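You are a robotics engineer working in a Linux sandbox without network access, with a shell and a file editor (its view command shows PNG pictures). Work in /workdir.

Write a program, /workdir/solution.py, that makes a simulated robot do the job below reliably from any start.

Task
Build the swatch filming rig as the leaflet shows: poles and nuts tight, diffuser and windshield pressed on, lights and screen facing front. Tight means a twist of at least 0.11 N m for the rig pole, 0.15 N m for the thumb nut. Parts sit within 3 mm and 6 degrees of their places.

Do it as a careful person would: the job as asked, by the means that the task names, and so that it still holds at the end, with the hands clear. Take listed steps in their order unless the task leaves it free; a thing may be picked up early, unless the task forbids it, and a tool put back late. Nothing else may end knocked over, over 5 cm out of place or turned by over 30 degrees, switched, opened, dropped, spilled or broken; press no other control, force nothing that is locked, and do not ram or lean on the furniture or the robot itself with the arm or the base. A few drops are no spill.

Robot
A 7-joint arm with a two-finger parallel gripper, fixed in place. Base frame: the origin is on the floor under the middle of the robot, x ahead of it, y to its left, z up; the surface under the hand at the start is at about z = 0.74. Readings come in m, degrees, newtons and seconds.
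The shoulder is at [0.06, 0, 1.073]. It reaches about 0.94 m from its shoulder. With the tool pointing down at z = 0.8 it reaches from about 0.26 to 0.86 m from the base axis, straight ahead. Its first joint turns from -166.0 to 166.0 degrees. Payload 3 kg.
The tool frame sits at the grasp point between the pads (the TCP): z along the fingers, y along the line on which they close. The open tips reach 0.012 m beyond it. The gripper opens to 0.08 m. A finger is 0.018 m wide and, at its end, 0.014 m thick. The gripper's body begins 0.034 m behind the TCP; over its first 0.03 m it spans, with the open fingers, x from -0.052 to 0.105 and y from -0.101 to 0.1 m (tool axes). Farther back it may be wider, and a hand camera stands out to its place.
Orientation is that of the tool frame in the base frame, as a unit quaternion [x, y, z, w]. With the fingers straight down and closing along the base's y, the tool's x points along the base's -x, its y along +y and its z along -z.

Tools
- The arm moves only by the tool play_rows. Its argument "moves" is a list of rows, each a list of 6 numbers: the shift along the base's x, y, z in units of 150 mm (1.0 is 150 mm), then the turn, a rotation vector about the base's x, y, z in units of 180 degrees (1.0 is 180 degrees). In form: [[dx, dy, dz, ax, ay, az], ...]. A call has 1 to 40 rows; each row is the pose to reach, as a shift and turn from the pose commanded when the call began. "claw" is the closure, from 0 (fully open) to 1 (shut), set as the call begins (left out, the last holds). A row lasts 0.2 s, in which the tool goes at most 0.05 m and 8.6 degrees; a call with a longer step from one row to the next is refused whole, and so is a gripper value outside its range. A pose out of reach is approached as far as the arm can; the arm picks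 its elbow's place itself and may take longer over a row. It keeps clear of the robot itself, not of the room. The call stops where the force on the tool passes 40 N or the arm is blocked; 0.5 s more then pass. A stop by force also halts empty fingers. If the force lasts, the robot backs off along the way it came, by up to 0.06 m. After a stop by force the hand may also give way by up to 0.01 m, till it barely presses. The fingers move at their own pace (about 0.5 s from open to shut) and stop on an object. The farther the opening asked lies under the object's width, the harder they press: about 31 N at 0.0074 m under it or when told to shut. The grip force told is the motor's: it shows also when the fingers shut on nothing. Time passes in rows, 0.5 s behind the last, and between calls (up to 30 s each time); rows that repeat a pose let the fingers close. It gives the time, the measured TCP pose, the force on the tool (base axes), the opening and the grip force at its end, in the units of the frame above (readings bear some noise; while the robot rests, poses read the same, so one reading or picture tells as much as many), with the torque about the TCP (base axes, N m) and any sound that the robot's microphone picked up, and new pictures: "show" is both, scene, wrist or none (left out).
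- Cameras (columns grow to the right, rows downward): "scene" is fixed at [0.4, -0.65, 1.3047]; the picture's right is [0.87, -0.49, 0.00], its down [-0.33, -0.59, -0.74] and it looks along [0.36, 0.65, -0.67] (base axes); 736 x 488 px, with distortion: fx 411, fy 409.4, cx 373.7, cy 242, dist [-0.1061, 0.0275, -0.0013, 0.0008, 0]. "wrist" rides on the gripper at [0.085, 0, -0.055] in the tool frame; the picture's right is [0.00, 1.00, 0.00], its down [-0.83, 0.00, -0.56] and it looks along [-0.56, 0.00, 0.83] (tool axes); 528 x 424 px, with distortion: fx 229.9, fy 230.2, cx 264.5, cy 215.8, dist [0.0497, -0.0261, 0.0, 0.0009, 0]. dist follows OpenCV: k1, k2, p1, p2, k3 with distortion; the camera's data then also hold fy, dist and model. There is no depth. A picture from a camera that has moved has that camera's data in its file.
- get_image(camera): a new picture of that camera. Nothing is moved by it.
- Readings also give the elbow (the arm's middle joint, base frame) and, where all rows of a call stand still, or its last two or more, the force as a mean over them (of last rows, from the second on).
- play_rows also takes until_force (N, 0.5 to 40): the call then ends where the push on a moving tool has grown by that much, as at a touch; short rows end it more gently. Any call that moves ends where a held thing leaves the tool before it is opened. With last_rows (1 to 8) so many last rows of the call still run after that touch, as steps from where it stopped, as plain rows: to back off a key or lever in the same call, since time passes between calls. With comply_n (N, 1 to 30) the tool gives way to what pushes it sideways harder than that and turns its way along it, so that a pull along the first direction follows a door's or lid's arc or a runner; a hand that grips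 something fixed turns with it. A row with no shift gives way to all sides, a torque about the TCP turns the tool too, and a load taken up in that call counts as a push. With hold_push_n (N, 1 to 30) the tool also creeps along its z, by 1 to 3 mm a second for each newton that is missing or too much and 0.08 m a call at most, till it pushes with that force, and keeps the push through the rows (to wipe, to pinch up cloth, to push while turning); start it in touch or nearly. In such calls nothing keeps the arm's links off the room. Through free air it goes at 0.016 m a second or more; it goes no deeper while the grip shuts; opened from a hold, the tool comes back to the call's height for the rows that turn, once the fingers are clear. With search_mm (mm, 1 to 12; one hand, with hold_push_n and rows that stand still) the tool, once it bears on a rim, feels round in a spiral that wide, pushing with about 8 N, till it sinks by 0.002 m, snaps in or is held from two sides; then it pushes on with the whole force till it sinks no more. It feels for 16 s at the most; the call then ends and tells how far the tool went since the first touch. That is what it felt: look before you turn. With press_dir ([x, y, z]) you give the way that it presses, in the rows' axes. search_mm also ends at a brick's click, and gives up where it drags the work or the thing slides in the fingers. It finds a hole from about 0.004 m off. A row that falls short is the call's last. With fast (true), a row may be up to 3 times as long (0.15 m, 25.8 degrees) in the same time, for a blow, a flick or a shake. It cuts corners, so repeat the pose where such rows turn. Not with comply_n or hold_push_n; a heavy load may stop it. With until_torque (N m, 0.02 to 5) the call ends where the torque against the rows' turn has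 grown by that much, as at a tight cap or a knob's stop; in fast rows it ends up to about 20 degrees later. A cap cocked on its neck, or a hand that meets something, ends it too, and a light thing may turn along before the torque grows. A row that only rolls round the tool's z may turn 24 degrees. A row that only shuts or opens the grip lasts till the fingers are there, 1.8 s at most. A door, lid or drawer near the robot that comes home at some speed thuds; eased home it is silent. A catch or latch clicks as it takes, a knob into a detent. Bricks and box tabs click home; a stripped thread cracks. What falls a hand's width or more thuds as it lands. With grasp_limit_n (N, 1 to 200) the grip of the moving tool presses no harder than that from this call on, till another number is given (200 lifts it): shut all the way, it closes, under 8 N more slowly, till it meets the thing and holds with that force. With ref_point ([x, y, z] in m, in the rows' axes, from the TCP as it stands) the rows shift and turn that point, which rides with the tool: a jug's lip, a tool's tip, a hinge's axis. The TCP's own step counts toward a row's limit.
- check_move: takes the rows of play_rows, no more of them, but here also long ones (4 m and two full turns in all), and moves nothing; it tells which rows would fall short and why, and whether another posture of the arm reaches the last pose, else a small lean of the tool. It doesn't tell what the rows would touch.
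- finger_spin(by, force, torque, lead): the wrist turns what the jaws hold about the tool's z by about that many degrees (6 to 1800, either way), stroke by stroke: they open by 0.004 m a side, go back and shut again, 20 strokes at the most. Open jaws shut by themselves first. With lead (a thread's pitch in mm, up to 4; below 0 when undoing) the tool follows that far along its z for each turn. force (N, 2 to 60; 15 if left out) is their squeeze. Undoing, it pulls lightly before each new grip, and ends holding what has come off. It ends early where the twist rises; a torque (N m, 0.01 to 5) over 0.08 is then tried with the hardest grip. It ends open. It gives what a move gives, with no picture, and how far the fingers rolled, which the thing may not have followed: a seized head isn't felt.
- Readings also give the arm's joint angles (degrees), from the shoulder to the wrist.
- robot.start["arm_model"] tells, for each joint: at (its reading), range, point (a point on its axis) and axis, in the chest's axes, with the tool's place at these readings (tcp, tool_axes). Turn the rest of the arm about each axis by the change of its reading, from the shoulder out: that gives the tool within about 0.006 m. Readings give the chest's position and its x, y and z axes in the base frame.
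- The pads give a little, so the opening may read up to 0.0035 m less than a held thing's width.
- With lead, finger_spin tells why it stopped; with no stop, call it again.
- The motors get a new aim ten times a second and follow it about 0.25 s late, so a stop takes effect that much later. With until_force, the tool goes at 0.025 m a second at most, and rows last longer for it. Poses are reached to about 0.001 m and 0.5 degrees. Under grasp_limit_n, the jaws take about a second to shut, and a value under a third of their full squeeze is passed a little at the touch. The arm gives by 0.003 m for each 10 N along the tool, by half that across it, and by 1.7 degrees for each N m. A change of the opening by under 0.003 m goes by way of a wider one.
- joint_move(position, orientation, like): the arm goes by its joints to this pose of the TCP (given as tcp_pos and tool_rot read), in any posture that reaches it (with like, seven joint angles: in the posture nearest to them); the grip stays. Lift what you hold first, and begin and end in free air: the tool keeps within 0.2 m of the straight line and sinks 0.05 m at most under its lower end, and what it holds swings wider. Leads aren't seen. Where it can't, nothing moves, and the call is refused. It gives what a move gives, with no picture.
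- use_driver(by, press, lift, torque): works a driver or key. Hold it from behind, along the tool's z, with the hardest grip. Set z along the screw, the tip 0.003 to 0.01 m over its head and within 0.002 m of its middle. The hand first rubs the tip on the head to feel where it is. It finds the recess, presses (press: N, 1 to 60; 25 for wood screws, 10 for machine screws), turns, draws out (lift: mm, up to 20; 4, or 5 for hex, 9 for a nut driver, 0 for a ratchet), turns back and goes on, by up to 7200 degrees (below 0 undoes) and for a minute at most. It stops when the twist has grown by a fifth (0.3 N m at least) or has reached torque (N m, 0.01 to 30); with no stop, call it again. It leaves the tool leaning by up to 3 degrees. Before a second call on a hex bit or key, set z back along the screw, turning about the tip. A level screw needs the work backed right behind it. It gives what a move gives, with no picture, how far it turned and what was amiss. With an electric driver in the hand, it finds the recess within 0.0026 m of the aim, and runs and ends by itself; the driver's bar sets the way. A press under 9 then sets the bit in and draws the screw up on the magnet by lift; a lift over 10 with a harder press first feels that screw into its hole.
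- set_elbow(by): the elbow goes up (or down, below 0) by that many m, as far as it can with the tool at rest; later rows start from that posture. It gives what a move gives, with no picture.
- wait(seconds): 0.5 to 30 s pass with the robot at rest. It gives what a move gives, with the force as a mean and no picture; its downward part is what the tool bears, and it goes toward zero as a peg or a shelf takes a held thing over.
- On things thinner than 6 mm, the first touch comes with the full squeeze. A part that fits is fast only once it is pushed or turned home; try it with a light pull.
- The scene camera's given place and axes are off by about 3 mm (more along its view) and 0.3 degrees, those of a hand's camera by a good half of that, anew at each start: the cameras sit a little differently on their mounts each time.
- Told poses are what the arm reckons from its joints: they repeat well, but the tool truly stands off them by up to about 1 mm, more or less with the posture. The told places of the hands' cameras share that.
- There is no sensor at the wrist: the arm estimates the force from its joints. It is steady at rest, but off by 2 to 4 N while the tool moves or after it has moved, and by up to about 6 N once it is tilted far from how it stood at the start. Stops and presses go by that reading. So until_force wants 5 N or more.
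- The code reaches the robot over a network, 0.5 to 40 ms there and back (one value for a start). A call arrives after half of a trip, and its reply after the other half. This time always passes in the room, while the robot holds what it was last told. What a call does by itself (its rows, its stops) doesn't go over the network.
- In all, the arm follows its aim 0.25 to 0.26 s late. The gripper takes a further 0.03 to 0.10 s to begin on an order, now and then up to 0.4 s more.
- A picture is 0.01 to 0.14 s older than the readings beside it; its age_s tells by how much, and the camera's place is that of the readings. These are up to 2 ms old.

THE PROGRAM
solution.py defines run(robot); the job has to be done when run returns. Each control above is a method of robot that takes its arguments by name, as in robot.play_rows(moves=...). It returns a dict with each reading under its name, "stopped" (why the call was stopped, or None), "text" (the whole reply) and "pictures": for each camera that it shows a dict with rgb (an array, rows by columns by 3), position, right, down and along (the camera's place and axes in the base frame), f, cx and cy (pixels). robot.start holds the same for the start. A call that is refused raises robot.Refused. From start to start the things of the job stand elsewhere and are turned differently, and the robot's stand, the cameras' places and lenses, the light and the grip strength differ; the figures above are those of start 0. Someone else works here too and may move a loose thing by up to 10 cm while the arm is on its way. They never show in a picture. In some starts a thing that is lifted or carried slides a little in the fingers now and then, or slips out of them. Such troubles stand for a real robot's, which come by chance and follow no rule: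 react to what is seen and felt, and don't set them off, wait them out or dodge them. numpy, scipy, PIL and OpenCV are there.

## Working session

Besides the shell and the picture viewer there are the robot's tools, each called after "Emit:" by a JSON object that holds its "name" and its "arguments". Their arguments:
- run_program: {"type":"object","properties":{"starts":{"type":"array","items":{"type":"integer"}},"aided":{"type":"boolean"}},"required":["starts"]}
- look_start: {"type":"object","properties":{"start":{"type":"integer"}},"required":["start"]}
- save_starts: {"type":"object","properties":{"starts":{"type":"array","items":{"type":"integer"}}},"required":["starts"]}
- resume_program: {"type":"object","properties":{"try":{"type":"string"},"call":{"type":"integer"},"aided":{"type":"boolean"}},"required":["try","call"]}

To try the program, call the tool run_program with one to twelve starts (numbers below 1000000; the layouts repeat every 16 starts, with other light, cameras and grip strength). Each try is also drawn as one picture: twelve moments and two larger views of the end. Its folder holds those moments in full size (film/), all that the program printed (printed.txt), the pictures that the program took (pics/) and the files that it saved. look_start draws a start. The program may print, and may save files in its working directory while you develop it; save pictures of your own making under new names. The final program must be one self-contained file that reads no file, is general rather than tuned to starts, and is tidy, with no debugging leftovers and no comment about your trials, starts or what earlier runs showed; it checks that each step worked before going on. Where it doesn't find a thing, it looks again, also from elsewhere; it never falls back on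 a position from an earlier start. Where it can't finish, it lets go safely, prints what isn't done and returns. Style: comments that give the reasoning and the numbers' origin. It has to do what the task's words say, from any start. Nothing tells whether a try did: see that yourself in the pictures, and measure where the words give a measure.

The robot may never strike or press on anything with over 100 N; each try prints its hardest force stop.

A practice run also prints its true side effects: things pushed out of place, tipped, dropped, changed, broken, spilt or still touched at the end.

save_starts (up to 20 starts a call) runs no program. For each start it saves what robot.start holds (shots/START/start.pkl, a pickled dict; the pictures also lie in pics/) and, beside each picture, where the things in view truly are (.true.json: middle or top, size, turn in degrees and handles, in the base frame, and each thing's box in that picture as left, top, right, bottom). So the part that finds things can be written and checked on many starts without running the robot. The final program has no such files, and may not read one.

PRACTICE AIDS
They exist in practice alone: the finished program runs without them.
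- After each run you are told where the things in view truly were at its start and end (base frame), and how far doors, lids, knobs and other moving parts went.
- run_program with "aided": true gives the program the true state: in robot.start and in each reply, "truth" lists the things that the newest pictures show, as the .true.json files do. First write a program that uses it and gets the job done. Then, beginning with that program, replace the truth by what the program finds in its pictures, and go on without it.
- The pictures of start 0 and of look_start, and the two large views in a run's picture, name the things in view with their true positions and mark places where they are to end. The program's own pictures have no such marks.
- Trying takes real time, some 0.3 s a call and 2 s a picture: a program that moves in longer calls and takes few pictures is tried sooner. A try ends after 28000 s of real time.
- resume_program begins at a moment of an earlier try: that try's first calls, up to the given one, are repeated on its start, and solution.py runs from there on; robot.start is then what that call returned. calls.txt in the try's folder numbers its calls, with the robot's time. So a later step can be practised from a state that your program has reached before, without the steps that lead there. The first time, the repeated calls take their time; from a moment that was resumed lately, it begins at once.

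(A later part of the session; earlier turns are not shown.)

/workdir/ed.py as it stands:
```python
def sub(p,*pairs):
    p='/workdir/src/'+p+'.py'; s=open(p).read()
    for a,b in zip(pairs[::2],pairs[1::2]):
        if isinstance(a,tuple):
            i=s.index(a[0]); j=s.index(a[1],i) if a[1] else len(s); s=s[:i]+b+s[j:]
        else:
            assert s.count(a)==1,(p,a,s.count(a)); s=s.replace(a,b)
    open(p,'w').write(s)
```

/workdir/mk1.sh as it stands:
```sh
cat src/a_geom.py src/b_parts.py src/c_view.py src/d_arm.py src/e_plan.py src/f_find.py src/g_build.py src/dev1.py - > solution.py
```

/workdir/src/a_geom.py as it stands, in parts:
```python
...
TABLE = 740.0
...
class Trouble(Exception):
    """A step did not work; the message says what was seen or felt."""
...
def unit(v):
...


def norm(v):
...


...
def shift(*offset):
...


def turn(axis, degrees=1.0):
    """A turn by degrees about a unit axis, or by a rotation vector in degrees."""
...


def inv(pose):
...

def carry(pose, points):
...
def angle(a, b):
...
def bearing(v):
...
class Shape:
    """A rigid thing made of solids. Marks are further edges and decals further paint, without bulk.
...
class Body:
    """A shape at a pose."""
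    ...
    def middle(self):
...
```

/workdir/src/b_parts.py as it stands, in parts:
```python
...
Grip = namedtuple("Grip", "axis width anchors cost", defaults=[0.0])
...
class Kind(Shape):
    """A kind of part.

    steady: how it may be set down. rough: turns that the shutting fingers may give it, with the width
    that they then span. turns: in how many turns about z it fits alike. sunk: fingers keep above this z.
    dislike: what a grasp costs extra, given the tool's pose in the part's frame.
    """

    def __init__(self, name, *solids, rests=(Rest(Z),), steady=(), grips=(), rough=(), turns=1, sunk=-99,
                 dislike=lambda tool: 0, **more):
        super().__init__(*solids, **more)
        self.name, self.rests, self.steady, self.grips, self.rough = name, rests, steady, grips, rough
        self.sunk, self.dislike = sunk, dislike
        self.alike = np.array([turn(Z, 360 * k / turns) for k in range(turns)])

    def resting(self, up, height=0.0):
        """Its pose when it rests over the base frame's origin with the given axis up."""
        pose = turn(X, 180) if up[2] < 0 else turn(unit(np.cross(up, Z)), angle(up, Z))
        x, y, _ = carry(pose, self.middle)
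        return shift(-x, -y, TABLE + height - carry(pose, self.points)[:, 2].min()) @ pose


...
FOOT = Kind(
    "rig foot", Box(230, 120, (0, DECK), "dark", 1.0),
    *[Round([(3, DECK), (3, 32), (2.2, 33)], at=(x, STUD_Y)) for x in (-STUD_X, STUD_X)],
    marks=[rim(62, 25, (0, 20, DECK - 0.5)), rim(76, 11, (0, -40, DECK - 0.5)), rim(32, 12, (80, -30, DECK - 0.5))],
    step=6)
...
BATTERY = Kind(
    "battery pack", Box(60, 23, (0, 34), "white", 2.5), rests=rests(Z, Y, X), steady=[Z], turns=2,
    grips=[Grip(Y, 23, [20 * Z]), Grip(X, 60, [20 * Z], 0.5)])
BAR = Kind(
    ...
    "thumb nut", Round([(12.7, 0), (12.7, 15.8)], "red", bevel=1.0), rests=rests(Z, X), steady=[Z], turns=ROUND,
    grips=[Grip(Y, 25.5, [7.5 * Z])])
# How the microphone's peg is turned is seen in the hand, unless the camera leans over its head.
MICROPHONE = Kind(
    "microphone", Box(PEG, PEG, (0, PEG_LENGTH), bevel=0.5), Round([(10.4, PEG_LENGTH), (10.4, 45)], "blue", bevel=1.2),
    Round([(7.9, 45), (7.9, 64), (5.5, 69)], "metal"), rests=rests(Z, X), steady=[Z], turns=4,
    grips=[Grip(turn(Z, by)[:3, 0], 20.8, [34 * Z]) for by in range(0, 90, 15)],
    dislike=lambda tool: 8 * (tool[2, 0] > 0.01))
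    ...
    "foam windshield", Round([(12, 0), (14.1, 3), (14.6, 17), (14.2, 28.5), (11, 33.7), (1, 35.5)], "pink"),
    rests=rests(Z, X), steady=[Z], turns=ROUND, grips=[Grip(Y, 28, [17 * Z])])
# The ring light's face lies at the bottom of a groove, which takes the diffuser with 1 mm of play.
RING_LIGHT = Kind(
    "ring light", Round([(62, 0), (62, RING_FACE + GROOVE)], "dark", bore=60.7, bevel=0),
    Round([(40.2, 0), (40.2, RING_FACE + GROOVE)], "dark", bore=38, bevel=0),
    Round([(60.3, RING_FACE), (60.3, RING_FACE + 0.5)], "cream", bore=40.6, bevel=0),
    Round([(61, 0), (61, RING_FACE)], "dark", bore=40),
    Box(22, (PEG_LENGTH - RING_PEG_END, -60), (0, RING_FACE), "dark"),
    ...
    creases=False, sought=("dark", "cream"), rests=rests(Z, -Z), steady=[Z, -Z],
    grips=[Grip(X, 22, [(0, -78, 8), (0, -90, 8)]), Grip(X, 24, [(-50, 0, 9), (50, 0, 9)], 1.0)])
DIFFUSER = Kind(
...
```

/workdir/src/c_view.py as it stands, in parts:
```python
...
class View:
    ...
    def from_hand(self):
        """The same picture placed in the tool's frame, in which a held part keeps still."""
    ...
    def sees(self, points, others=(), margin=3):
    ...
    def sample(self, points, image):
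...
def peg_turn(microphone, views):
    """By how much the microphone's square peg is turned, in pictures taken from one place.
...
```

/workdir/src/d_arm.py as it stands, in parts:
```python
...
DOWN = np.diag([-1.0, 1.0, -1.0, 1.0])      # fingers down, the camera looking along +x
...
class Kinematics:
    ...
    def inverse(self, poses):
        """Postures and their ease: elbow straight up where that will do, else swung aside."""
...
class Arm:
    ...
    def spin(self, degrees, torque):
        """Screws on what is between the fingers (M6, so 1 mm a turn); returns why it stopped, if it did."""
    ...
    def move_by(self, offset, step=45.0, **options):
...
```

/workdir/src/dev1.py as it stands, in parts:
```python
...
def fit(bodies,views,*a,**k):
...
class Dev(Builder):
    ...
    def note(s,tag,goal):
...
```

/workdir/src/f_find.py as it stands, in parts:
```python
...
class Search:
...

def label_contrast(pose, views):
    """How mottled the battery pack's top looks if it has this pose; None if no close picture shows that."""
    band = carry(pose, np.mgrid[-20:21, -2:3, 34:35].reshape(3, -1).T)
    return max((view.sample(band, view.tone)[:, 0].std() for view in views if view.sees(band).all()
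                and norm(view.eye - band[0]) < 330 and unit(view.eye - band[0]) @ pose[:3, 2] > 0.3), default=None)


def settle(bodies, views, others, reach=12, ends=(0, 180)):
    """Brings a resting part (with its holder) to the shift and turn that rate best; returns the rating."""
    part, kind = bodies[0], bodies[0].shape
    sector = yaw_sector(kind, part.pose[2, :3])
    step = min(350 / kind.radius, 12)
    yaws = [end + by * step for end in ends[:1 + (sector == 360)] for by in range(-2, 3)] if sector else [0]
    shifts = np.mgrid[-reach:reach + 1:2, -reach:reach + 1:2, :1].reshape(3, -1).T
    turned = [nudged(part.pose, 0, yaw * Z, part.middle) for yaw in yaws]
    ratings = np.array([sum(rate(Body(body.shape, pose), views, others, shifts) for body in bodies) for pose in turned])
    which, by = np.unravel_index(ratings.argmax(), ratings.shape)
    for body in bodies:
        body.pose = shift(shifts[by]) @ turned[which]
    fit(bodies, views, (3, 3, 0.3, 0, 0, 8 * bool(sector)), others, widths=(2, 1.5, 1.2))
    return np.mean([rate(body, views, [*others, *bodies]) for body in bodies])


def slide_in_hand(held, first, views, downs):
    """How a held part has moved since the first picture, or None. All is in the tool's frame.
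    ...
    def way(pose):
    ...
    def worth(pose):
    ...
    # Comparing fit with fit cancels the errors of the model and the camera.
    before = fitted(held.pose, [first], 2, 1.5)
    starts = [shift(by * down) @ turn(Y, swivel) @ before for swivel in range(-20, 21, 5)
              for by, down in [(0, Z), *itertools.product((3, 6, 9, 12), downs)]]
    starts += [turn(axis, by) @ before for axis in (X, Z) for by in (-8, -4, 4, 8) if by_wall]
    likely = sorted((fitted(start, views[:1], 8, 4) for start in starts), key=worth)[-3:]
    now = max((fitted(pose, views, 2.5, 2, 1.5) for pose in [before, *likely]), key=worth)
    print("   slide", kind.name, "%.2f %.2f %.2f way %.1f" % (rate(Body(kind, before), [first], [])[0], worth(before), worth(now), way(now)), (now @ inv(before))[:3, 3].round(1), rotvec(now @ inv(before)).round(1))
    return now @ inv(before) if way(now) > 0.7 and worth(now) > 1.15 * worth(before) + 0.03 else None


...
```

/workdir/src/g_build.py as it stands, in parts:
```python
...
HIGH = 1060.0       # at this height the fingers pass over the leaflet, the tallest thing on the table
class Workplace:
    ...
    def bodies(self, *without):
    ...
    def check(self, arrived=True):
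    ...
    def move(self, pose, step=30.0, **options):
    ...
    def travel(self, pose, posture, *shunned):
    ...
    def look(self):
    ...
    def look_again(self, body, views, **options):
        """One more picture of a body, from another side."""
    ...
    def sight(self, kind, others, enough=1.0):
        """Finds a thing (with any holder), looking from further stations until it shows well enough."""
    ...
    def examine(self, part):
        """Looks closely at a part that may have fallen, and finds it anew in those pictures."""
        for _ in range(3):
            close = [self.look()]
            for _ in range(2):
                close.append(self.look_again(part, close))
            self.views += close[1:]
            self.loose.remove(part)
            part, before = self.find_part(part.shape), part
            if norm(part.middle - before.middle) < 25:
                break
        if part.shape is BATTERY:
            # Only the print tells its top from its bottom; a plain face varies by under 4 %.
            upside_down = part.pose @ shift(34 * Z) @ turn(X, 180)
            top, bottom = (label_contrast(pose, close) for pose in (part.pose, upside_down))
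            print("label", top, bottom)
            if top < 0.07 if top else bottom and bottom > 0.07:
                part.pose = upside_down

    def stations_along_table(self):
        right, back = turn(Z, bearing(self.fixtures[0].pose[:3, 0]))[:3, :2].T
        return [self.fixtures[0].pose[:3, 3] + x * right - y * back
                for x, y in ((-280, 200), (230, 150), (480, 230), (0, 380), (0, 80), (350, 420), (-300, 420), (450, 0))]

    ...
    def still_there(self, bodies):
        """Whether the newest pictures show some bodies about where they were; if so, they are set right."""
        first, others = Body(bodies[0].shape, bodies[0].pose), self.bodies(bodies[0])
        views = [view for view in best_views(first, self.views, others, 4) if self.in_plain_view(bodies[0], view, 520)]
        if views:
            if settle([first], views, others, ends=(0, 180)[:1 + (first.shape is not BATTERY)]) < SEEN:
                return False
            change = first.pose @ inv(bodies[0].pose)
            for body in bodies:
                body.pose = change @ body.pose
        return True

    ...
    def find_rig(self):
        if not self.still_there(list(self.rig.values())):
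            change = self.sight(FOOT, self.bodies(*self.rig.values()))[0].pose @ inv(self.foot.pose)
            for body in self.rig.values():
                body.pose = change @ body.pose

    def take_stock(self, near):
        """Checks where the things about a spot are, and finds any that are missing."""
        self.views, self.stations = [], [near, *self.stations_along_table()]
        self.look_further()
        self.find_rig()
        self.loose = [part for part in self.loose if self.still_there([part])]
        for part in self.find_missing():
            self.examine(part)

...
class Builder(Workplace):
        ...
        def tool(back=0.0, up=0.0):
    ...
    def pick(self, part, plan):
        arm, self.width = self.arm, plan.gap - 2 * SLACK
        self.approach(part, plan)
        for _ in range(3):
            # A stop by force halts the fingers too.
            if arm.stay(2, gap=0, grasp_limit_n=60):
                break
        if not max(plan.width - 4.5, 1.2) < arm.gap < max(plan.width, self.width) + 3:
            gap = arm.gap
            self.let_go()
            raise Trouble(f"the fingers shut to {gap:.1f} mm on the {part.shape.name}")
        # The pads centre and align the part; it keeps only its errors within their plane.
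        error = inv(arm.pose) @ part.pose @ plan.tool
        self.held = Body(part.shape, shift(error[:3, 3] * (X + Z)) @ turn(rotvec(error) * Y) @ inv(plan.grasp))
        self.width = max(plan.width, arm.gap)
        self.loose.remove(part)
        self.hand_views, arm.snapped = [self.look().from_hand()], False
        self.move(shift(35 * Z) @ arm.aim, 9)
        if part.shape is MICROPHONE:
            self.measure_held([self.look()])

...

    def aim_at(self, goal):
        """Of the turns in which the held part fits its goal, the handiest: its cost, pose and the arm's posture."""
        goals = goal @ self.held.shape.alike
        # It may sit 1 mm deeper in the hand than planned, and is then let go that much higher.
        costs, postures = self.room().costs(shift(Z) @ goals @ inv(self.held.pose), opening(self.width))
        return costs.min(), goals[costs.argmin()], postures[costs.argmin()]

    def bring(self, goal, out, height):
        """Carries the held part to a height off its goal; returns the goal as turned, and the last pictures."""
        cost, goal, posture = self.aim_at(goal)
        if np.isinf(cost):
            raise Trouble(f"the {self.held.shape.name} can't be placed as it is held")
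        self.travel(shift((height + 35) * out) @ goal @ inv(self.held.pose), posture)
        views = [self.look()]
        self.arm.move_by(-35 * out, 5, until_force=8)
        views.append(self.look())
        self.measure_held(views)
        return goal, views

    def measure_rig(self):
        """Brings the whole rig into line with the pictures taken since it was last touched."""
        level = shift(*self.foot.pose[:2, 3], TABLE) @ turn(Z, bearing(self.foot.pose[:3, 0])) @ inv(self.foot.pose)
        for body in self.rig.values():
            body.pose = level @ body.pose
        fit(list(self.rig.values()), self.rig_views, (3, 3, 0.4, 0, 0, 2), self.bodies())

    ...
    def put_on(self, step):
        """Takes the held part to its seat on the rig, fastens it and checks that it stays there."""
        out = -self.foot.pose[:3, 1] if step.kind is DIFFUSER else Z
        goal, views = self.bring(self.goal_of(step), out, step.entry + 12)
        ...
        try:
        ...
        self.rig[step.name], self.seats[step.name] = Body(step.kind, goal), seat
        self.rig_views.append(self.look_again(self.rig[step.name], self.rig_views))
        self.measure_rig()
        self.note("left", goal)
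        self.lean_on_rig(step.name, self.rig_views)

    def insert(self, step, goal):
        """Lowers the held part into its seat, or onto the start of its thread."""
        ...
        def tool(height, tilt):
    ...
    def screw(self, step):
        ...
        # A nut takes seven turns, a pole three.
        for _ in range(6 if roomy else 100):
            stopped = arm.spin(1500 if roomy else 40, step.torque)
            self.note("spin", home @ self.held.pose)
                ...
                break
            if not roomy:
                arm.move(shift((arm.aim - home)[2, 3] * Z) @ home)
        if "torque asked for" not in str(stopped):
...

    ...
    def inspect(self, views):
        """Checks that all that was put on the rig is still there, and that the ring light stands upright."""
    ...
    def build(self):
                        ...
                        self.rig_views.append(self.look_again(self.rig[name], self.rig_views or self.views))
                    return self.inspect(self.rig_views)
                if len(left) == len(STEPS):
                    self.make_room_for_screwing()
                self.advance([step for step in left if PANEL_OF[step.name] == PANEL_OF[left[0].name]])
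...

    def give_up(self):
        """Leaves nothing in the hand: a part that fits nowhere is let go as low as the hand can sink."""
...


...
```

```bash
cd /workdir && grep -h "pick ring light" runs/02[07]*/printed.txt | cut -c1-80; cat > /tmp/e4.py <<'E'
from ed import sub
sub('f_find',
'''    return now @ inv(before) if way(now) > 0.7 and worth(now) > 1.15 * worth(before) + 0.03 else None
''','''    # The ring light fills the picture; a smaller part has to fit clearly better before a move is believed.
    margin = 0 if kind is RING_LIGHT else 0.15 * worth(before) + 0.03
    return now @ inv(before) if way(now) > 0.7 and worth(now) > worth(before) + margin else None
''',
('''def label_contrast(''','''def settle('''),
'''def right_way_up(part, views):
    """A part's pose, turned over if its telltale face proves to be at the other end."""
    kind = part.shape
    depth = (kind.points @ kind.telltale).max()
    band = depth * kind.telltale + np.mgrid[-10:11, -2:3, :1].reshape(3, -1).T * [kind.points[:, 0].max() / 15, 1, 1]

    def mottling(pose):
        # A plain face varies by under 4 %, one with print or a hole by over 15 %.
        points, normal = carry(pose, band), pose[:3, :3] @ kind.telltale
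        return max((norm(view.sample(points, view.tone).std(0)) for view in views
                    if view.sees(points).all() and unit(view.eye - points[0]) @ normal > 0.3), default=0.09)

    print("label", mottling(part.pose), mottling(part.pose @ shift(2 * kind.middle) @ turn(X, 180)))
    return max(part.pose, part.pose @ shift(2 * kind.middle[2] * Z) @ turn(X, 180), key=mottling)


''',
'''reach=12, ends=(0, 180)):''','''reach=12):''',
'''    yaws = [end + by * step for end in ends[:1 + (sector == 360)] for by''','''    ends = (0, 180) if sector == 360 and kind.telltale is None else (0,)
    yaws = [end + by * step for end in ends for by''')
sub('b_parts',
'''    dislike: what a grasp costs extra, given the tool's pose in the part's frame.
''','''    dislike: what a grasp costs extra, given the tool's pose in the part's frame. telltale: the side
    with print or a hole, if little else tells its top from its bottom.
''',
'dislike=lambda tool: 0, **more','dislike=lambda tool: 0, telltale=None, **more',
'self.sunk, self.dislike = sunk, dislike','self.sunk, self.dislike, self.telltale = sunk, dislike, telltale',
'''Grip(X, 60, [20 * Z], 0.5)])''','''Grip(X, 60, [20 * Z], 0.5)], telltale=Z)''',
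'''[7.5 * Z])])''','''[7.5 * Z])], telltale=-Z)''',
'''[17 * Z])])''','''[17 * Z])], telltale=-Z)''',
'''(50, 0, 9)], 1.0)])''','''(50, 0, 9)], 5.0)],
    dislike=lambda tool: max(abs(tool[2, 3] - 8) - 6, 0) / 2)''')
sub('g_build',
('''        if part.shape is BATTERY:''','''    def stations_along'''),'''        if part.shape.telltale is not None:
            part.pose = right_way_up(part, close[1:])

''',
''', ends=(0, 180)[:1 + (first.shape is not BATTERY)])''',''')''',
('''        self.hand_views, arm.snapped =''','''    def aim_at('''),
'''        self.hand_views, arm.snapped = [self.look()], False
        self.move(shift(35 * Z) @ arm.aim, 9)
        if part.shape is MICROPHONE:
            self.measure_held([self.look()])

    def measure_held(self, views):
        """Finds how the held part sits in the hand; returns whether it has slid."""
        held, earlier = self.held, self.hand_views
        downs = [-view.carrier[2, :3] for view in (earlier[0], views[0])]
        slide = slide_in_hand(held, earlier[0].from_hand(), [view.from_hand() for view in views],
                              downs[:1 + (angle(*downs) > 20)])
        self.hand_views = earlier + views if slide is None else views
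        if slide is not None:
            held.pose = slide @ held.pose
        if held.shape is MICROPHONE:
            upper = Body(Shape(*MICROPHONE.solids[1:]), held.pose)
            views = [view.from_hand() for view in self.hand_views]
            fit([upper], views, (1, 0.5, 1, 0.2, 1, 0.2))
            held.pose = held.pose @ turn(Z, peg_turn(upper, views))
            self.note("peg", Body(MICROPHONE, self.arm.pose @ held.pose))
        return slide is not None

''',
('''        cost, goal, posture = self.aim_at(goal)''','''    def measure_rig'''),
'''        for _ in range(3):
            cost, goal, posture = self.aim_at(goal)
            if np.isinf(cost):
                raise Trouble(f"the {self.held.shape.name} can't be placed as it is held")
            self.travel(shift((height + 35) * out) @ goal @ inv(self.held.pose), posture)
            views = [self.look()]
            self.arm.move_by(-35 * out, 5, until_force=8)
            self.check()
            views.append(self.look())
            if not self.measure_held(views):
                return goal, views
            self.arm.move_by(35 * out, 9)
        raise Trouble(f"the {self.held.shape.name} keeps sliding in the fingers")

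''',
'''            if not roomy:
                arm.move(shift''','''            # The hand wanders from stroke to stroke, and drags the rig along.
            arm.move(shift''',
'''        for _ in range(6 if roomy else 100):
            stopped = arm.spin(1500 if''','''        for _ in range(8 if roomy else 100):
            stopped = arm.spin(720 if''',
'''        self.rig_views.append(self.look_again(self.rig[step.name], self.rig_views))
''','''        self.rig_views.append(self.look_again(self.rig[step.name], self.rig_views))
        if step.torque:
            foot = Body(FOOT, self.foot.pose)
            settle([foot], self.rig_views, self.bodies(self.foot))
            self.move_rig(foot.pose)
''',
('''            change = self.sight(FOOT''','''    def take_stock'''),
'''            self.move_rig(self.sight(FOOT, self.bodies(*self.rig.values()))[0].pose)

    def move_rig(self, pose):
        """Takes the foot to have this pose, and all that is on it to have gone along."""
        change = pose @ inv(self.foot.pose)
        for body in self.rig.values():
            body.pose = change @ body.pose

''',
('''        level = shift(*self.foot.pose[:2, 3]''','''        fit(list(self.rig'''),
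'''        self.move_rig(shift(*self.foot.pose[:2, 3], TABLE) @ turn(Z, bearing(self.foot.pose[:3, 0])))
''',
'''                    return self.inspect(self.rig_views)
''','''                    self.inspect(self.rig_views)
                    return self.park()
''',
'''    def give_up(self):''','''    def park(self):
        """Takes the hand up, a good way over the finished rig."""
        toward = turn(Z, bearing(self.arm.pose[:3, 3] - self.kinematics.shoulder))
        pose = shift(*self.kinematics.shoulder[:2], HIGH + 180) @ toward @ shift(420 * X) @ DOWN
        self.travel(pose, self.kinematics.inverse(pose)[0][0])

    def give_up(self):''')
E
PYTHONPATH=. python3 /tmp/e4.py;  sh mk1.sh </dev/null && python3 -c "import solution"; sed -n '/def screw/,/def set_down/p' src/g_build.py
```

```text
 pick ring light 424 cost 4.4 tilt 15 gap 34 [  0. -77.  20.] [  62.   54.    0.
 pick ring light 420 cost 3.6 tilt 15 gap 34 [  0. -77.  22.] [  58.   68.    0.
 pick ring light 403 cost 3.7 tilt 7 gap 36 [50.  0. 15.] [  13.   45.    0.  10
 pick ring light 388 cost 5.1 tilt 7 gap 34 [ -0. -78.  21.] [  59.   61.    0. 
 pick ring light 513 cost 3.8 tilt 15 gap 36 [50.  1. 18.] [ 71.  37.  -2. 117. 
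 pick ring light 637 cost 3.8 tilt 15 gap 36 [50.  1. 18.] [ 71.  37.  -2. 118. 
 pick ring light 761 cost 3.8 tilt 15 gap 36 [50.  1. 18.] [ 71.  37.  -2. 118. 
 pick ring light 479 cost 4.8 tilt 7 gap 36 [50.  0. 15.] [14. 51.  0. 89.  2. 4
    def screw(self, step):
        """Turns the held part until it is tight: in long strokes if the hand has room to sweep all round."""
        arm, home = self.arm, self.arm.aim
        poses = np.array([home @ turn(Z, by) for by in range(0, 360, 10)])
        postures = self.kinematics.follow(poses, arm.joints)[0]
        roomy = self.room().clearance(poses, postures, opening(self.width)).min() > 4
        # A nut takes seven turns, a pole three.
        for _ in range(8 if roomy else 100):
            stopped = arm.spin(720 if roomy else 40, step.torque)
            self.note("spin", home @ self.held.pose)
            if stopped:
                break
            # The hand wanders from stroke to stroke, and drags the rig along.
            arm.move(shift((arm.aim - home)[2, 3] * Z) @ home)
        if "torque asked for" not in str(stopped):
            self.let_go()
            raise Trouble(f"the {step.name} didn't come tight ({stopped})")

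    def set_down(self, target):
```

```bash
cd /workdir && cat > /tmp/e5.py <<'E'
from ed import sub
sub('b_parts','(50, 0, 9)], 5.0)]','(50, 0, 9)], 2.0)]','- 8) - 6, 0) / 2)','- 8) - 7, 0))')
sub('g_build','''            arm.move(shift((arm.aim - home)[2, 3] * Z) @ home)
''','''            roll = bearing((inv(home) @ arm.aim)[:3, 0]) if roomy else 0
            arm.move(shift((arm.aim - home)[2, 3] * Z) @ home @ turn(Z, roll))
''')
E
PYTHONPATH=. python3 /tmp/e5.py;  sh mk1.sh </dev/null && python3 -c "import solution"
```

```text
(no output)
```

Emit:
{"name": "run_program", "arguments": {"starts": [49,52,53,54,55,56,57,58,60,61,62,63], "aided": true}}

```text
start 49: the program ran to its end; ended at 1269 s after 517 calls; force stops 0; side effects: none; picture: runs/028_start49/film.png
truly, at the start (base frame, m): rig foot middle [0.599, -0.083, 0.756], turned -89.0 degrees; cross bar middle [0.731, -0.121, 0.748], turned -86.0 degrees; ring light middle [0.665, 0.115, 0.749], turned -90.0 degrees; microphone middle [0.533, -0.49, 0.774], turned -82.0 degrees; fill light middle [0.635, -0.303, 0.781], turned -90.0 degrees; colour filter middle [0.73, -0.29, 0.769], turned -88.0 degrees; shutter remote middle [0.784, -0.25, 0.765], turned 83.0 degrees; battery pack middle [0.722, -0.557, 0.757], turned -176.0 degrees; phone middle [0.749, -0.398, 0.819], turned -89.0 degrees; rig pole middle [0.434, 0.168, 0.789], turned -68.0 degrees; rig pole middle [0.524, 0.274, 0.789], turned -66.0 degrees; thumb nut middle [0.439, -0.257, 0.747], turned -107.0 degrees; thumb nut middle [0.534, -0.243, 0.747], turned -77.0 degrees; diffuser ring middle [0.728, 0.282, 0.745], turned 23.0 degrees; foam windshield middle [0.671, -0.377, 0.757], turned -133.0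 degrees; parts block middle [0.636, -0.275, 0.749], turned -90.0 degrees
truly, at the end (base frame, m): rig foot middle [0.598, -0.083, 0.756], turned -89.0 degrees; cross bar middle [0.628, -0.081, 0.847], turned 91.0 degrees; ring light middle [0.64, -0.082, 0.948], turned -89.0 degrees; microphone middle [0.627, -0.021, 0.877], turned 88.0 degrees; fill light middle [0.627, -0.142, 0.878], turned -89.0 degrees; colour filter middle [0.618, -0.143, 0.901], turned 91.0 degrees; shutter remote middle [0.784, -0.25, 0.765], turned 83.0 degrees; battery pack middle [0.618, -0.082, 0.769], turned -89.0 degrees; phone middle [0.52, 0.32, 0.813], turned 1.0 degrees; rig pole middle [0.627, 0.013, 0.814], turned 145.0 degrees; rig pole middle [0.63, -0.177, 0.814], turned -48.0 degrees; thumb nut middle [0.627, 0.013, 0.863], turned -104.0 degrees; thumb nut middle [0.63, -0.177, 0.863], turned -164.0 degrees; diffuser ring middle [0.633, -0.082, 0.992], turned 84.0 degrees; foam windshield middle [0.627, -0.021, 0.905], turned -8.0 degrees; parts block middle [0.636, -0.275, 0.749], turned -90.0 degrees

start 52: the program ran to its end; ended at 1680 s after 761 calls; force stops 0; side effects: none; picture: runs/028_start52/film.png
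truly, at the start (base frame, m): rig foot middle [0.47, 0.153, 0.756], turned -19.0 degrees; cross bar middle [0.543, 0.43, 0.748], turned -154.0 degrees; ring light middle [0.455, 0.565, 0.749], turned -37.0 degrees; microphone middle [0.77, 0.351, 0.774], turned 130.0 degrees; fill light middle [0.702, 0.274, 0.781], turned -62.0 degrees; colour filter middle [0.716, 0.417, 0.769], turned -50.0 degrees; shutter remote middle [0.6, 0.344, 0.765], turned -56.0 degrees; battery pack middle [0.696, 0.044, 0.757], turned -75.0 degrees; phone middle [0.898, 0.299, 0.819], turned -67.0 degrees; rig pole middle [0.282, 0.427, 0.789], turned -30.0 degrees; rig pole middle [0.303, 0.694, 0.789], turned -76.0 degrees; thumb nut middle [0.592, 0.293, 0.747], turned -68.0 degrees; thumb nut middle [0.607, 0.233, 0.747], turned 92.0 degrees; diffuser ring middle [0.205, 0.558, 0.745], turned -162.0 degrees; foam windshield middle [0.702, 0.135, 0.757], turned 107.0 degrees; parts block middle [0.69, 0.299, 0.749], turned -62.0 degrees
truly, at the end (base frame, m): rig foot middle [0.47, 0.152, 0.756], turned -18.0 degrees; cross bar middle [0.479, 0.181, 0.847], turned 161.0 degrees; ring light middle [0.479, 0.179, 0.948], turned -18.0 degrees; microphone middle [0.422, 0.2, 0.877], turned -18.0 degrees; fill light middle [0.536, 0.16, 0.878], turned -19.0 degrees; colour filter middle [0.533, 0.152, 0.901], turned 162.0 degrees; shutter remote middle [0.537, 0.098, 0.773], turned 162.0 degrees; battery pack middle [0.477, 0.171, 0.769], turned -18.0 degrees; phone middle [0.457, 0.114, 0.819], turned -19.0 degrees; rig pole middle [0.57, 0.151, 0.814], turned -37.0 degrees; rig pole middle [0.389, 0.211, 0.814], turned 86.0 degrees; thumb nut middle [0.389, 0.211, 0.863],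 turned -114.0 degrees; thumb nut middle [0.57, 0.151, 0.863], turned 46.0 degrees; diffuser ring middle [0.475, 0.167, 0.99], turned -18.0 degrees; foam windshield middle [0.422, 0.2, 0.905], turned -77.0 degrees

start 53: the program ran to its end; ended at 846 s after 310 calls; force stops 0; side effects: none; picture: runs/028_start53/film.png
truly, at the start (base frame, m): rig foot middle [0.459, 0.37, 0.756], turned 80.0 degrees; cross bar middle [0.575, 0.489, 0.748], turned -44.0 degrees; ring light middle [0.415, 0.621, 0.749], turned -45.0 degrees; microphone middle [0.639, 0.493, 0.774], turned 98.0 degrees; fill light middle [0.694, 0.287, 0.781], turned -41.0 degrees; colour filter middle [0.707, 0.382, 0.769], turned -33.0 degrees; shutter remote middle [0.861, 0.223, 0.765], turned -151.0 degrees; battery pack middle [0.56, 0.081, 0.757], turned 30.0 degrees; phone middle [0.793, 0.311, 0.819], turned -38.0 degrees; rig pole middle [0.196, 0.534, 0.789], turned -81.0 degrees; rig pole middle [0.199, 0.691, 0.789], turned -66.0 degrees; thumb nut middle [0.58, 0.247, 0.747], turned -32.0 degrees; thumb nut middle [0.545, 0.207, 0.747], turned 148.0 degrees; diffuser ring middle [0.303, 0.757, 0.745], turned -136.0 degrees; foam windshield middle [0.62, 0.164, 0.757], turned -38.0 degrees; parts block middle [0.674, 0.306, 0.749], turned -41.0 degrees
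truly, at the end (base frame, m): rig foot middle [0.458, 0.37, 0.756], turned 80.0 degrees; cross bar middle [0.428, 0.374, 0.847], turned -100.0 degrees; ring light middle [0.415, 0.621, 0.749], turned -45.0 degrees; microphone middle [0.639, 0.493, 0.774], turned 98.0 degrees; fill light middle [0.694, 0.287, 0.781], turned -41.0 degrees; colour filter middle [0.707, 0.382, 0.769], turned -33.0 degrees; shutter remote middle [0.861, 0.223, 0.765], turned -151.0 degrees; battery pack middle [0.438, 0.373, 0.769], turned 80.0 degrees; phone middle [0.793, 0.311, 0.819], turned -38.0 degrees; rig pole middle [0.411, 0.281, 0.814], turned -135.0 degrees; rig pole middle [0.445, 0.468, 0.814], turned -76.0 degrees; thumb nut middle [0.411, 0.281, 0.863], turned 138.0 degrees; thumb nut middle [0.38, 0.35, 0.747], turned -126.0 degrees; diffuser ring middle [0.303, 0.757, 0.745], turned -136.0 degrees; foam windshield middle [0.62, 0.164, 0.757], turned -38.0 degrees; parts block middle [0.674, 0.306, 0.749], turned -41.0 degrees

start 54: the program ran to its end; ended at 1486 s after 646 calls; force stops 0; side effects: none; picture: runs/028_start54/film.png
truly, at the start (base frame, m): rig foot middle [0.627, -0.055, 0.756], turned -93.0 degrees; cross bar middle [0.739, -0.068, 0.748], turned -96.0 degrees; ring light middle [0.685, 0.181, 0.749], turned -94.0 degrees; microphone middle [0.503, -0.278, 0.774], turned -3.0 degrees; fill light middle [0.618, -0.303, 0.781], turned -120.0 degrees; colour filter middle [0.723, -0.243, 0.769], turned -97.0 degrees; shutter remote middle [0.448, -0.035, 0.765], turned -118.0 degrees; battery pack middle [0.453, -0.343, 0.757], turned 21.0 degrees; phone middle [0.766, -0.35, 0.819], turned -71.0 degrees; rig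 pole middle [0.487, 0.164, 0.789], turned -77.0 degrees; rig pole middle [0.52, 0.282, 0.789], turned -111.0 degrees; thumb nut middle [0.474, -0.213, 0.747], turned -83.0 degrees; thumb nut middle [0.55, -0.32, 0.747], turned -67.0 degrees; diffuser ring middle [0.696, 0.38, 0.745], turned -42.0 degrees; foam windshield middle [0.584, -0.369, 0.757], turned -1.0 degrees; parts block middle [0.633, -0.279, 0.749], turned -120.0 degrees
truly, at the end (base frame, m): rig foot middle [0.627, -0.055, 0.756], turned -93.0 degrees; cross bar middle [0.658, -0.056, 0.847], turned 87.0 degrees; ring light middle [0.671, -0.056, 0.948], turned -93.0 degrees; microphone middle [0.661, 0.005, 0.877], turned 176.0 degrees; fill light middle [0.654, -0.116, 0.878], turned -94.0 degrees; colour filter middle [0.644, -0.116, 0.901], turned 87.0 degrees; shutter remote middle [0.448, -0.035, 0.765], turned -118.0 degrees; battery pack middle [0.648, -0.057, 0.769], turned -93.0 degrees; phone middle [0.766, -0.35, 0.819], turned -71.0 degrees; rig pole middle [0.663, 0.038, 0.814], turned 70.0 degrees; rig pole middle [0.652, -0.152, 0.814], turned 84.0 degrees; thumb nut middle [0.663, 0.038, 0.863], turned -146.0 degrees; thumb nut middle [0.652, -0.152, 0.863], turned 96.0 degrees; diffuser ring middle [0.663, -0.056, 0.992], turned -101.0 degrees; foam windshield middle [0.661, 0.005, 0.905], turned -49.0 degrees; filter holder middle [0.723, -0.243, 0.749], turned -97.0 degrees

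start 55: the program ran to its end; ended at 1103 s after 378 calls; force stops 0; side effects: none; picture: runs/028_start55/film.png
truly, at the start (base frame, m): rig foot middle [0.445, 0.379, 0.756], turned 82.0 degrees; cross bar middle [0.617, 0.5, 0.748], turned -59.0 degrees; ring light middle [0.416, 0.643, 0.749], turned -45.0 degrees; microphone middle [0.607, 0.293, 0.75], turned -46.0 degrees; fill light middle [0.693, 0.303, 0.781], turned -40.0 degrees; colour filter middle [0.721, 0.379, 0.769], turned -52.0 degrees; shutter remote middle [0.894, 0.23, 0.765], turned 178.0 degrees; battery pack middle [0.555, 0.177, 0.757], turned -55.0 degrees; phone middle [0.826, 0.331, 0.819], turned -49.0 degrees; rig pole middle [0.178, 0.498, 0.789], turned -11.0 degrees; rig pole middle [0.292, 0.524, 0.789], turned -22.0 degrees; thumb nut middle [0.61, 0.263, 0.747], turned -34.0 degrees; thumb nut middle [0.664, 0.226, 0.747], turned -74.0 degrees; diffuser ring middle [0.328, 0.787, 0.745], turned -7.0 degrees; foam windshield middle [0.722, 0.196, 0.757], turned -46.0 degrees
truly, at the end (base frame, m): rig foot middle [0.445, 0.379, 0.756], turned 81.0 degrees; cross bar middle [0.415, 0.382, 0.847], turned 81.0 degrees; ring light middle [0.416, 0.643, 0.749], turned -45.0 degrees; microphone middle [0.405, 0.323, 0.877], turned 78.0 degrees; fill light middle [0.426, 0.441, 0.878], turned 81.0 degrees; colour filter middle [0.721, 0.379, 0.769], turned -52.0 degrees; shutter remote middle [0.894, 0.23, 0.765], turned 178.0 degrees; battery pack middle [0.425, 0.382, 0.769], turned 81.0 degrees; phone middle [0.826, 0.331, 0.819], turned -49.0 degrees; rig pole middle [0.4, 0.289, 0.814], turned -65.0 degrees; rig pole middle [0.43, 0.477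, 0.814], turned -122.0 degrees; thumb nut middle [0.43, 0.477, 0.863], turned -146.0 degrees; thumb nut middle [0.4, 0.289, 0.863], turned 159.0 degrees; diffuser ring middle [0.328, 0.787, 0.745], turned -7.0 degrees; foam windshield middle [0.722, 0.196, 0.757], turned -46.0 degrees; parts block middle [0.672, 0.321, 0.749], turned -40.0 degrees

start 56: the program ran to its end; ended at 1219 s after 482 calls; force stops 0; side effects: none; picture: runs/028_start56/film.png
truly, at the start (base frame, m): rig foot middle [0.612, -0.039, 0.756], turned -84.0 degrees; cross bar middle [0.727, -0.042, 0.748], turned 94.0 degrees; ring light middle [0.665, 0.165, 0.749], turned -90.0 degrees; microphone middle [0.49, -0.088, 0.774], turned -40.0 degrees; fill light middle [0.626, -0.277, 0.781], turned -92.0 degrees; colour filter middle [0.722, -0.229, 0.769], turned -84.0 degrees; shutter remote middle [0.832, -0.357, 0.765], turned 111.0 degrees; battery pack middle [0.518, -0.446, 0.757], turned 157.0 degrees; phone middle [0.725, -0.379, 0.819], turned -79.0 degrees; rig pole middle [0.531, 0.187, 0.789], turned -99.0 degrees; rig pole middle [0.463, 0.226, 0.789], turned -59.0 degrees; thumb nut middle [0.456, -0.157, 0.747], turned 119.0 degrees; thumb nut middle [0.551, -0.227, 0.747], turned -116.0 degrees; diffuser ring middle [0.65, 0.325, 0.745], turned -87.0 degrees; foam windshield middle [0.506, -0.336, 0.757], turned 69.0 degrees; parts block middle [0.628, -0.249, 0.749], turned -92.0 degrees
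truly, at the end (base frame, m): rig foot middle [0.612, -0.039, 0.756], turned -84.0 degrees; cross bar middle [0.641, -0.034, 0.847], turned 96.0 degrees; ring light middle [0.654, -0.033, 0.948], turned -84.0 degrees; microphone middle [0.636, 0.025, 0.877], turned -86.0 degrees; fill light middle [0.647, -0.095, 0.878], turned -84.0 degrees; colour filter middle [0.637, -0.095, 0.901], turned 96.0 degrees; shutter remote middle [0.832, -0.357, 0.765], turned 111.0 degrees; battery pack middle [0.632, -0.037, 0.769], turned -84.0 degrees; phone middle [0.725, -0.379, 0.819], turned -79.0 degrees; rig pole middle [0.652, -0.13, 0.814], turned -136.0 degrees; rig pole middle [0.631, 0.059, 0.814], turned -126.0 degrees; thumb nut middle [0.631, 0.059, 0.863], turned -160.0 degrees; thumb nut middle [0.652, -0.13, 0.863], turned 100.0 degrees; diffuser ring middle [0.647, -0.034, 0.992], turned -49.0 degrees; foam windshield middle [0.636, 0.025, 0.905], turned -120.0 degrees; parts block middle [0.628, -0.249, 0.749], turned -92.0 degrees

start 57: the program ran to its end; ended at 1499 s after 648 calls; force stops 0; side effects: none; picture: runs/028_start57/film.png
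truly, at the start (base frame, m): rig foot middle [0.576, 0.375, 0.756], turned -48.0 degrees; cross bar middle [0.665, 0.47, 0.748], turned -42.0 degrees; ring light middle [0.468, 0.573, 0.749], turned -40.0 degrees; microphone middle [0.413, 0.268, 0.774], turned 116.0 degrees; fill light middle [0.751, 0.236, 0.781], turned -38.0 degrees; colour filter middle [0.785, 0.334, 0.769], turned -21.0 degrees; shutter remote middle [0.772, 0.042, 0.765], turned -163.0 degrees; battery pack middle [0.497, 0.189, 0.757], turned -75.0 degrees; phone middle [0.934, 0.269, 0.819], turned -54.0 degrees; rig pole middle [0.262, 0.5, 0.789], turned -78.0 degrees; rig pole middle [0.329, 0.438, 0.789], turned -75.0 degrees; thumb nut middle [0.558, 0.156, 0.747], turned -51.0 degrees; thumb nut middle [0.7, 0.193, 0.747], turned -65.0 degrees; diffuser ring middle [0.328, 0.639, 0.745], turned 45.0 degrees; foam windshield middle [0.822, 0.178, 0.757], turned -87.0 degrees
truly, at the end (base frame, m): rig foot middle [0.575, 0.375, 0.756], turned -48.0 degrees; cross bar middle [0.596, 0.395, 0.847], turned -48.0 degrees; ring light middle [0.596, 0.394, 0.948], turned -48.0 degrees; microphone middle [0.557, 0.44, 0.877], turned -44.0 degrees; fill light middle [0.636, 0.349, 0.878], turned -48.0 degrees; colour filter middle [0.629, 0.343, 0.901], turned 132.0 degrees; shutter remote middle [0.606, 0.295, 0.773], turned 132.0 degrees; battery pack middle [0.591, 0.388, 0.769], turned 132.0 degrees; phone middle [0.545, 0.347, 0.819], turned -48.0 degrees; rig pole middle [0.661, 0.324, 0.814], turned -78.0 degrees; rig pole middle [0.534, 0.465, 0.814], turned -16.0 degrees; thumb nut middle [0.534, 0.465, 0.863], turned -40.0 degrees; thumb nut middle [0.661, 0.324, 0.863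], turned 110.0 degrees; diffuser ring middle [0.587, 0.386, 0.99], turned 132.0 degrees; foam windshield middle [0.557, 0.44, 0.905], turned 180.0 degrees

start 58: the program ran to its end; ended at 1399 s after 530 calls; force stops 0; side effects: none; picture: runs/028_start58/film.png
truly, at the start (base frame, m): rig foot middle [0.512, 0.378, 0.756], turned 120.0 degrees; cross bar middle [0.621, 0.494, 0.748], turned -37.0 degrees; ring light middle [0.453, 0.61, 0.749], turned -45.0 degrees; microphone middle [0.376, 0.317, 0.774], turned -62.0 degrees; fill light middle [0.701, 0.238, 0.781], turned -38.0 degrees; colour filter middle [0.766, 0.397, 0.769], turned -45.0 degrees; shutter remote middle [0.824, 0.322, 0.765], turned -4.0 degrees; battery pack middle [0.806, 0.031, 0.757], turned 57.0 degrees; phone middle [0.872, 0.228, 0.819], turned -57.0 degrees; rig pole middle [0.362, 0.487, 0.789], turned -68.0 degrees; rig pole middle [0.232, 0.563, 0.789], turned -49.0 degrees; thumb nut middle [0.52, 0.175, 0.747], turned -40.0 degrees; thumb nut middle [0.574, 0.159, 0.747], turned -42.0 degrees; diffuser ring middle [0.355, 0.737, 0.745], turned -26.0 degrees; foam windshield middle [0.636, 0.199, 0.757], turned -52.0 degrees
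truly, at the end (base frame, m): rig foot middle [0.511, 0.378, 0.756], turned 121.0 degrees; cross bar middle [0.486, 0.362, 0.847], turned 120.0 degrees; ring light middle [0.488, 0.363, 0.948], turned 121.0 degrees; microphone middle [0.517, 0.311, 0.877], turned 32.0 degrees; fill light middle [0.456, 0.414, 0.878], turned 121.0 degrees; colour filter middle [0.464, 0.42, 0.901], turned -59.0 degrees; shutter remote middle [0.824, 0.322, 0.765], turned -4.0 degrees; battery pack middle [0.494, 0.368, 0.769], turned -60.0 degrees; phone middle [0.872, 0.228, 0.819], turned -57.0 degrees; rig pole middle [0.437, 0.444, 0.814], turned 11.0 degrees; rig pole middle [0.533, 0.281, 0.814], turned 165.0 degrees; thumb nut middle [0.437, 0.444, 0.863], turned -129.0 degrees; thumb nut middle [0.533, 0.281, 0.863], turned 95.0 degrees; diffuser ring middle [0.355, 0.737, 0.745], turned -26.0 degrees; foam windshield middle [0.517, 0.311, 0.905], turned 25.0 degrees; parts block middle [0.68, 0.256, 0.749], turned -38.0 degrees

start 60: the program ran to its end; ended at 1303 s after 450 calls; force stops 0; side effects: none; picture: runs/028_start60/film.png
truly, at the start (base frame, m): rig foot middle [0.62, 0.491, 0.756], turned -48.0 degrees; cross bar middle [0.454, 0.264, 0.748], turned 141.0 degrees; ring light middle [0.425, 0.587, 0.749], turned -45.0 degrees; microphone middle [0.499, 0.326, 0.774], turned -16.0 degrees; fill light middle [0.706, 0.26, 0.781], turned -47.0 degrees; colour filter middle [0.756, 0.358, 0.769], turned -31.0 degrees; shutter remote middle [0.797, 0.398, 0.765], turned -177.0 degrees; battery pack middle [0.585, 0.34, 0.757], turned -38.0 degrees; phone middle [0.867, 0.251, 0.819], turned -21.0 degrees; rig pole middle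 [0.291, 0.541, 0.789], turned -29.0 degrees; rig pole middle [0.237, 0.499, 0.789], turned -75.0 degrees; thumb nut middle [0.596, 0.243, 0.747], turned -34.0 degrees; thumb nut middle [0.639, 0.137, 0.747], turned -10.0 degrees; diffuser ring middle [0.223, 0.662, 0.745], turned 173.0 degrees; foam windshield middle [0.685, 0.107, 0.757], turned -31.0 degrees
truly, at the end (base frame, m): rig foot middle [0.619, 0.491, 0.756], turned -48.0 degrees; cross bar middle [0.641, 0.511, 0.847], turned 132.0 degrees; ring light middle [0.425, 0.587, 0.749], turned -45.0 degrees; microphone middle [0.6, 0.556, 0.877], turned -139.0 degrees; fill light middle [0.68, 0.466, 0.878], turned -48.0 degrees; colour filter middle [0.673, 0.46, 0.901], turned 132.0 degrees; shutter remote middle [0.797, 0.398, 0.765], turned -177.0 degrees; battery pack middle [0.635, 0.504, 0.769], turned 132.0 degrees; phone middle [0.867, 0.251, 0.819], turned -21.0 degrees; rig pole middle [0.705, 0.44, 0.814], turned 43.0 degrees; rig pole middle [0.578, 0.581, 0.814], turned 120.0 degrees; thumb nut middle [0.578, 0.581, 0.863], turned -6.0 degrees; thumb nut middle [0.705, 0.44, 0.863], turned -144.0 degrees; diffuser ring middle [0.223, 0.662, 0.745], turned 173.0 degrees; foam windshield middle [0.685, 0.107, 0.757], turned -31.0 degrees; leaflet middle [0.758, 0.616, 0.873], turned -45.0 degrees

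start 61: the program ran to its end; ended at 1475 s after 612 calls; force stops 0; side effects: none; picture: runs/028_start61/film.png
truly, at the start (base frame, m): rig foot middle [0.543, -0.21, 0.756], turned 156.0 degrees; cross bar middle [0.717, -0.23, 0.748], turned -90.0 degrees; ring light middle [0.665, 0.015, 0.749], turned -90.0 degrees; microphone middle [0.373, -0.268, 0.774], turned -168.0 degrees; fill light middle [0.646, -0.437, 0.781], turned -85.0 degrees; colour filter middle [0.716, -0.39, 0.769], turned -91.0 degrees; shutter remote middle [0.766, -0.269, 0.765], turned -12.0 degrees; battery pack middle [0.555, -0.556, 0.757], turned 43.0 degrees; phone middle [0.728, -0.494, 0.819], turned -75.0 degrees; rig pole middle [0.604, 0.103, 0.789], turned -76.0 degrees; rig pole middle [0.531, 0.174, 0.789], turned -120.0 degrees; thumb nut middle [0.478, -0.385, 0.747], turned -67.0 degrees; thumb nut middle [0.573, -0.38, 0.747], turned -99.0 degrees; diffuser ring middle [0.396, 0.034, 0.745], turned 13.0 degrees; foam windshield middle [0.558, -0.488, 0.757], turned -118.0 degrees; parts block middle [0.644, -0.409, 0.749], turned -85.0 degrees
truly, at the end (base frame, m): rig foot middle [0.542, -0.209, 0.756], turned 155.0 degrees; cross bar middle [0.53, -0.237, 0.847], turned 155.0 degrees; ring light middle [0.53, -0.236, 0.948], turned 155.0 degrees; microphone middle [0.583, -0.263, 0.877], turned -28.0 degrees; fill light middle [0.476, -0.211, 0.878], turned 155.0 degrees; colour filter middle [0.48, -0.202, 0.901], turned -25.0 degrees; shutter remote middle [0.483, -0.148, 0.773], turned 155.0 degrees; battery pack middle [0.534, -0.227, 0.769], turned -25.0 degrees; phone middle [0.56, -0.173, 0.819], turned 155.0 degrees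; rig pole middle [0.616, -0.277, 0.814], turned 95.0 degrees; rig pole middle [0.443, -0.196, 0.814], turned 142.0 degrees; thumb nut middle [0.616, -0.277, 0.863], turned 87.0 degrees; thumb nut middle [0.443, -0.196, 0.863], turned -77.0 degrees; diffuser ring middle [0.535, -0.225, 0.99], turned -25.0 degrees; foam windshield middle [0.583, -0.263, 0.905], turned -113.0 degrees

start 62: the program ran to its end; ended at 1597 s after 676 calls; force stops 0; side effects: none; picture: runs/028_start62/film.png
truly, at the start (base frame, m): rig foot middle [0.457, -0.201, 0.756], turned -123.0 degrees; cross bar middle [0.783, -0.191, 0.748], turned -93.0 degrees; ring light middle [0.694, 0.015, 0.749], turned -87.0 degrees; microphone middle [0.663, -0.186, 0.774], turned -147.0 degrees; fill light middle [0.649, -0.407, 0.781], turned -77.0 degrees; colour filter middle [0.737, -0.385, 0.769], turned -93.0 degrees; shutter remote middle [0.689, -0.609, 0.765], turned 51.0 degrees; battery pack middle [0.706, -0.271, 0.757], turned 66.0 degrees; phone middle [0.702, -0.506, 0.819], turned -91.0 degrees; rig pole middle [0.465, 0.032, 0.789], turned -114.0 degrees; rig pole middle [0.55, 0.162, 0.789], turned -104.0 degrees; thumb nut middle [0.48, -0.376, 0.747], turned -95.0 degrees; thumb nut middle [0.558, -0.463, 0.747], turned -84.0 degrees; diffuser ring middle [0.761, 0.19, 0.745], turned -61.0 degrees; foam windshield middle [0.501, -0.484, 0.757], turned -96.0 degrees
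truly, at the end (base frame, m): rig foot middle [0.458, -0.202, 0.756], turned -123.0 degrees; cross bar middle [0.484, -0.217, 0.847], turned -123.0 degrees; ring light middle [0.494, -0.224, 0.948], turned -123.0 degrees; microphone middle [0.517, -0.167, 0.877], turned -128.0 degrees; fill light middle [0.45, -0.267, 0.878], turned -123.0 degrees; colour filter middle [0.442, -0.262, 0.901], turned 57.0 degrees; shutter remote middle [0.689, -0.609, 0.765], turned 51.0 degrees; battery pack middle [0.475, -0.212, 0.769], turned 58.0 degrees; phone middle [0.702, -0.506, 0.819], turned -91.0 degrees; rig pole middle [0.431, -0.298, 0.814], turned -132.0 degrees; rig pole middle [0.535, -0.138, 0.814], turned 151.0 degrees; thumb nut middle [0.431, -0.298, 0.863], turned 52.0 degrees; thumb nut middle [0.535, -0.138, 0.863], turned 35.0 degrees; diffuser ring middle [0.488, -0.22, 0.992], turned 48.0 degrees; foam windshield middle [0.517, -0.167, 0.905], turned -85.0 degrees; parts block middle [0.643, -0.379, 0.749], turned -77.0 degrees

start 63: the program ran to its end; ended at 1616 s after 676 calls; force stops 0; side effects: none; picture: runs/028_start63/film.png
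truly, at the start (base frame, m): rig foot middle [0.431, 0.356, 0.756], turned -107.0 degrees; cross bar middle [0.548, 0.472, 0.748], turned -44.0 degrees; ring light middle [0.389, 0.623, 0.749], turned -45.0 degrees; microphone middle [0.557, 0.191, 0.774], turned 176.0 degrees; fill light middle [0.664, 0.289, 0.781], turned -45.0 degrees; colour filter middle [0.661, 0.469, 0.769], turned -56.0 degrees; shutter remote middle [0.799, 0.268, 0.765], turned 105.0 degrees; battery pack middle [0.793, 0.066, 0.757], turned 163.0 degrees; phone middle [0.845, 0.341, 0.819], turned -68.0 degrees; rig pole middle [0.292, 0.544, 0.789], turned -22.0 degrees; rig pole middle [0.214, 0.479, 0.789], turned -39.0 degrees; thumb nut middle [0.573, 0.299, 0.747], turned -172.0 degrees; thumb nut middle [0.501, 0.227, 0.747], turned -79.0 degrees; diffuser ring middle [0.318, 0.824, 0.745], turned 97.0 degrees; foam windshield middle [0.752, 0.246, 0.757], turned -65.0 degrees; parts block middle [0.645, 0.31, 0.749], turned -45.0 degrees
truly, at the end (base frame, m): rig foot middle [0.43, 0.355, 0.756], turned -108.0 degrees; cross bar middle [0.459, 0.346, 0.847], turned 71.0 degrees; ring light middle [0.457, 0.347, 0.948], turned -109.0 degrees; microphone middle [0.478, 0.403, 0.877], turned -103.0 degrees; fill light middle [0.439, 0.289, 0.878], turned -108.0 degrees; colour filter middle [0.43, 0.292, 0.901], turned 72.0 degrees; shutter remote middle [0.799, 0.268, 0.765], turned 105.0 degrees; battery pack middle [0.449, 0.348, 0.769], turned -108.0 degrees; phone middle [0.845, 0.341, 0.819], turned -68.0 degrees; rig pole middle [0.43, 0.255, 0.814], turned 7.0 degrees; rig pole middle [0.488, 0.436, 0.814], turned 33.0 degrees; thumb nut middle [0.488, 0.436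, 0.863], turned -57.0 degrees; thumb nut middle [0.43, 0.255, 0.863], turned 86.0 degrees; diffuser ring middle [0.373, 0.396, 0.767], turned -141.0 degrees; foam windshield middle [0.478, 0.403, 0.905], turned -8.0 degrees
```

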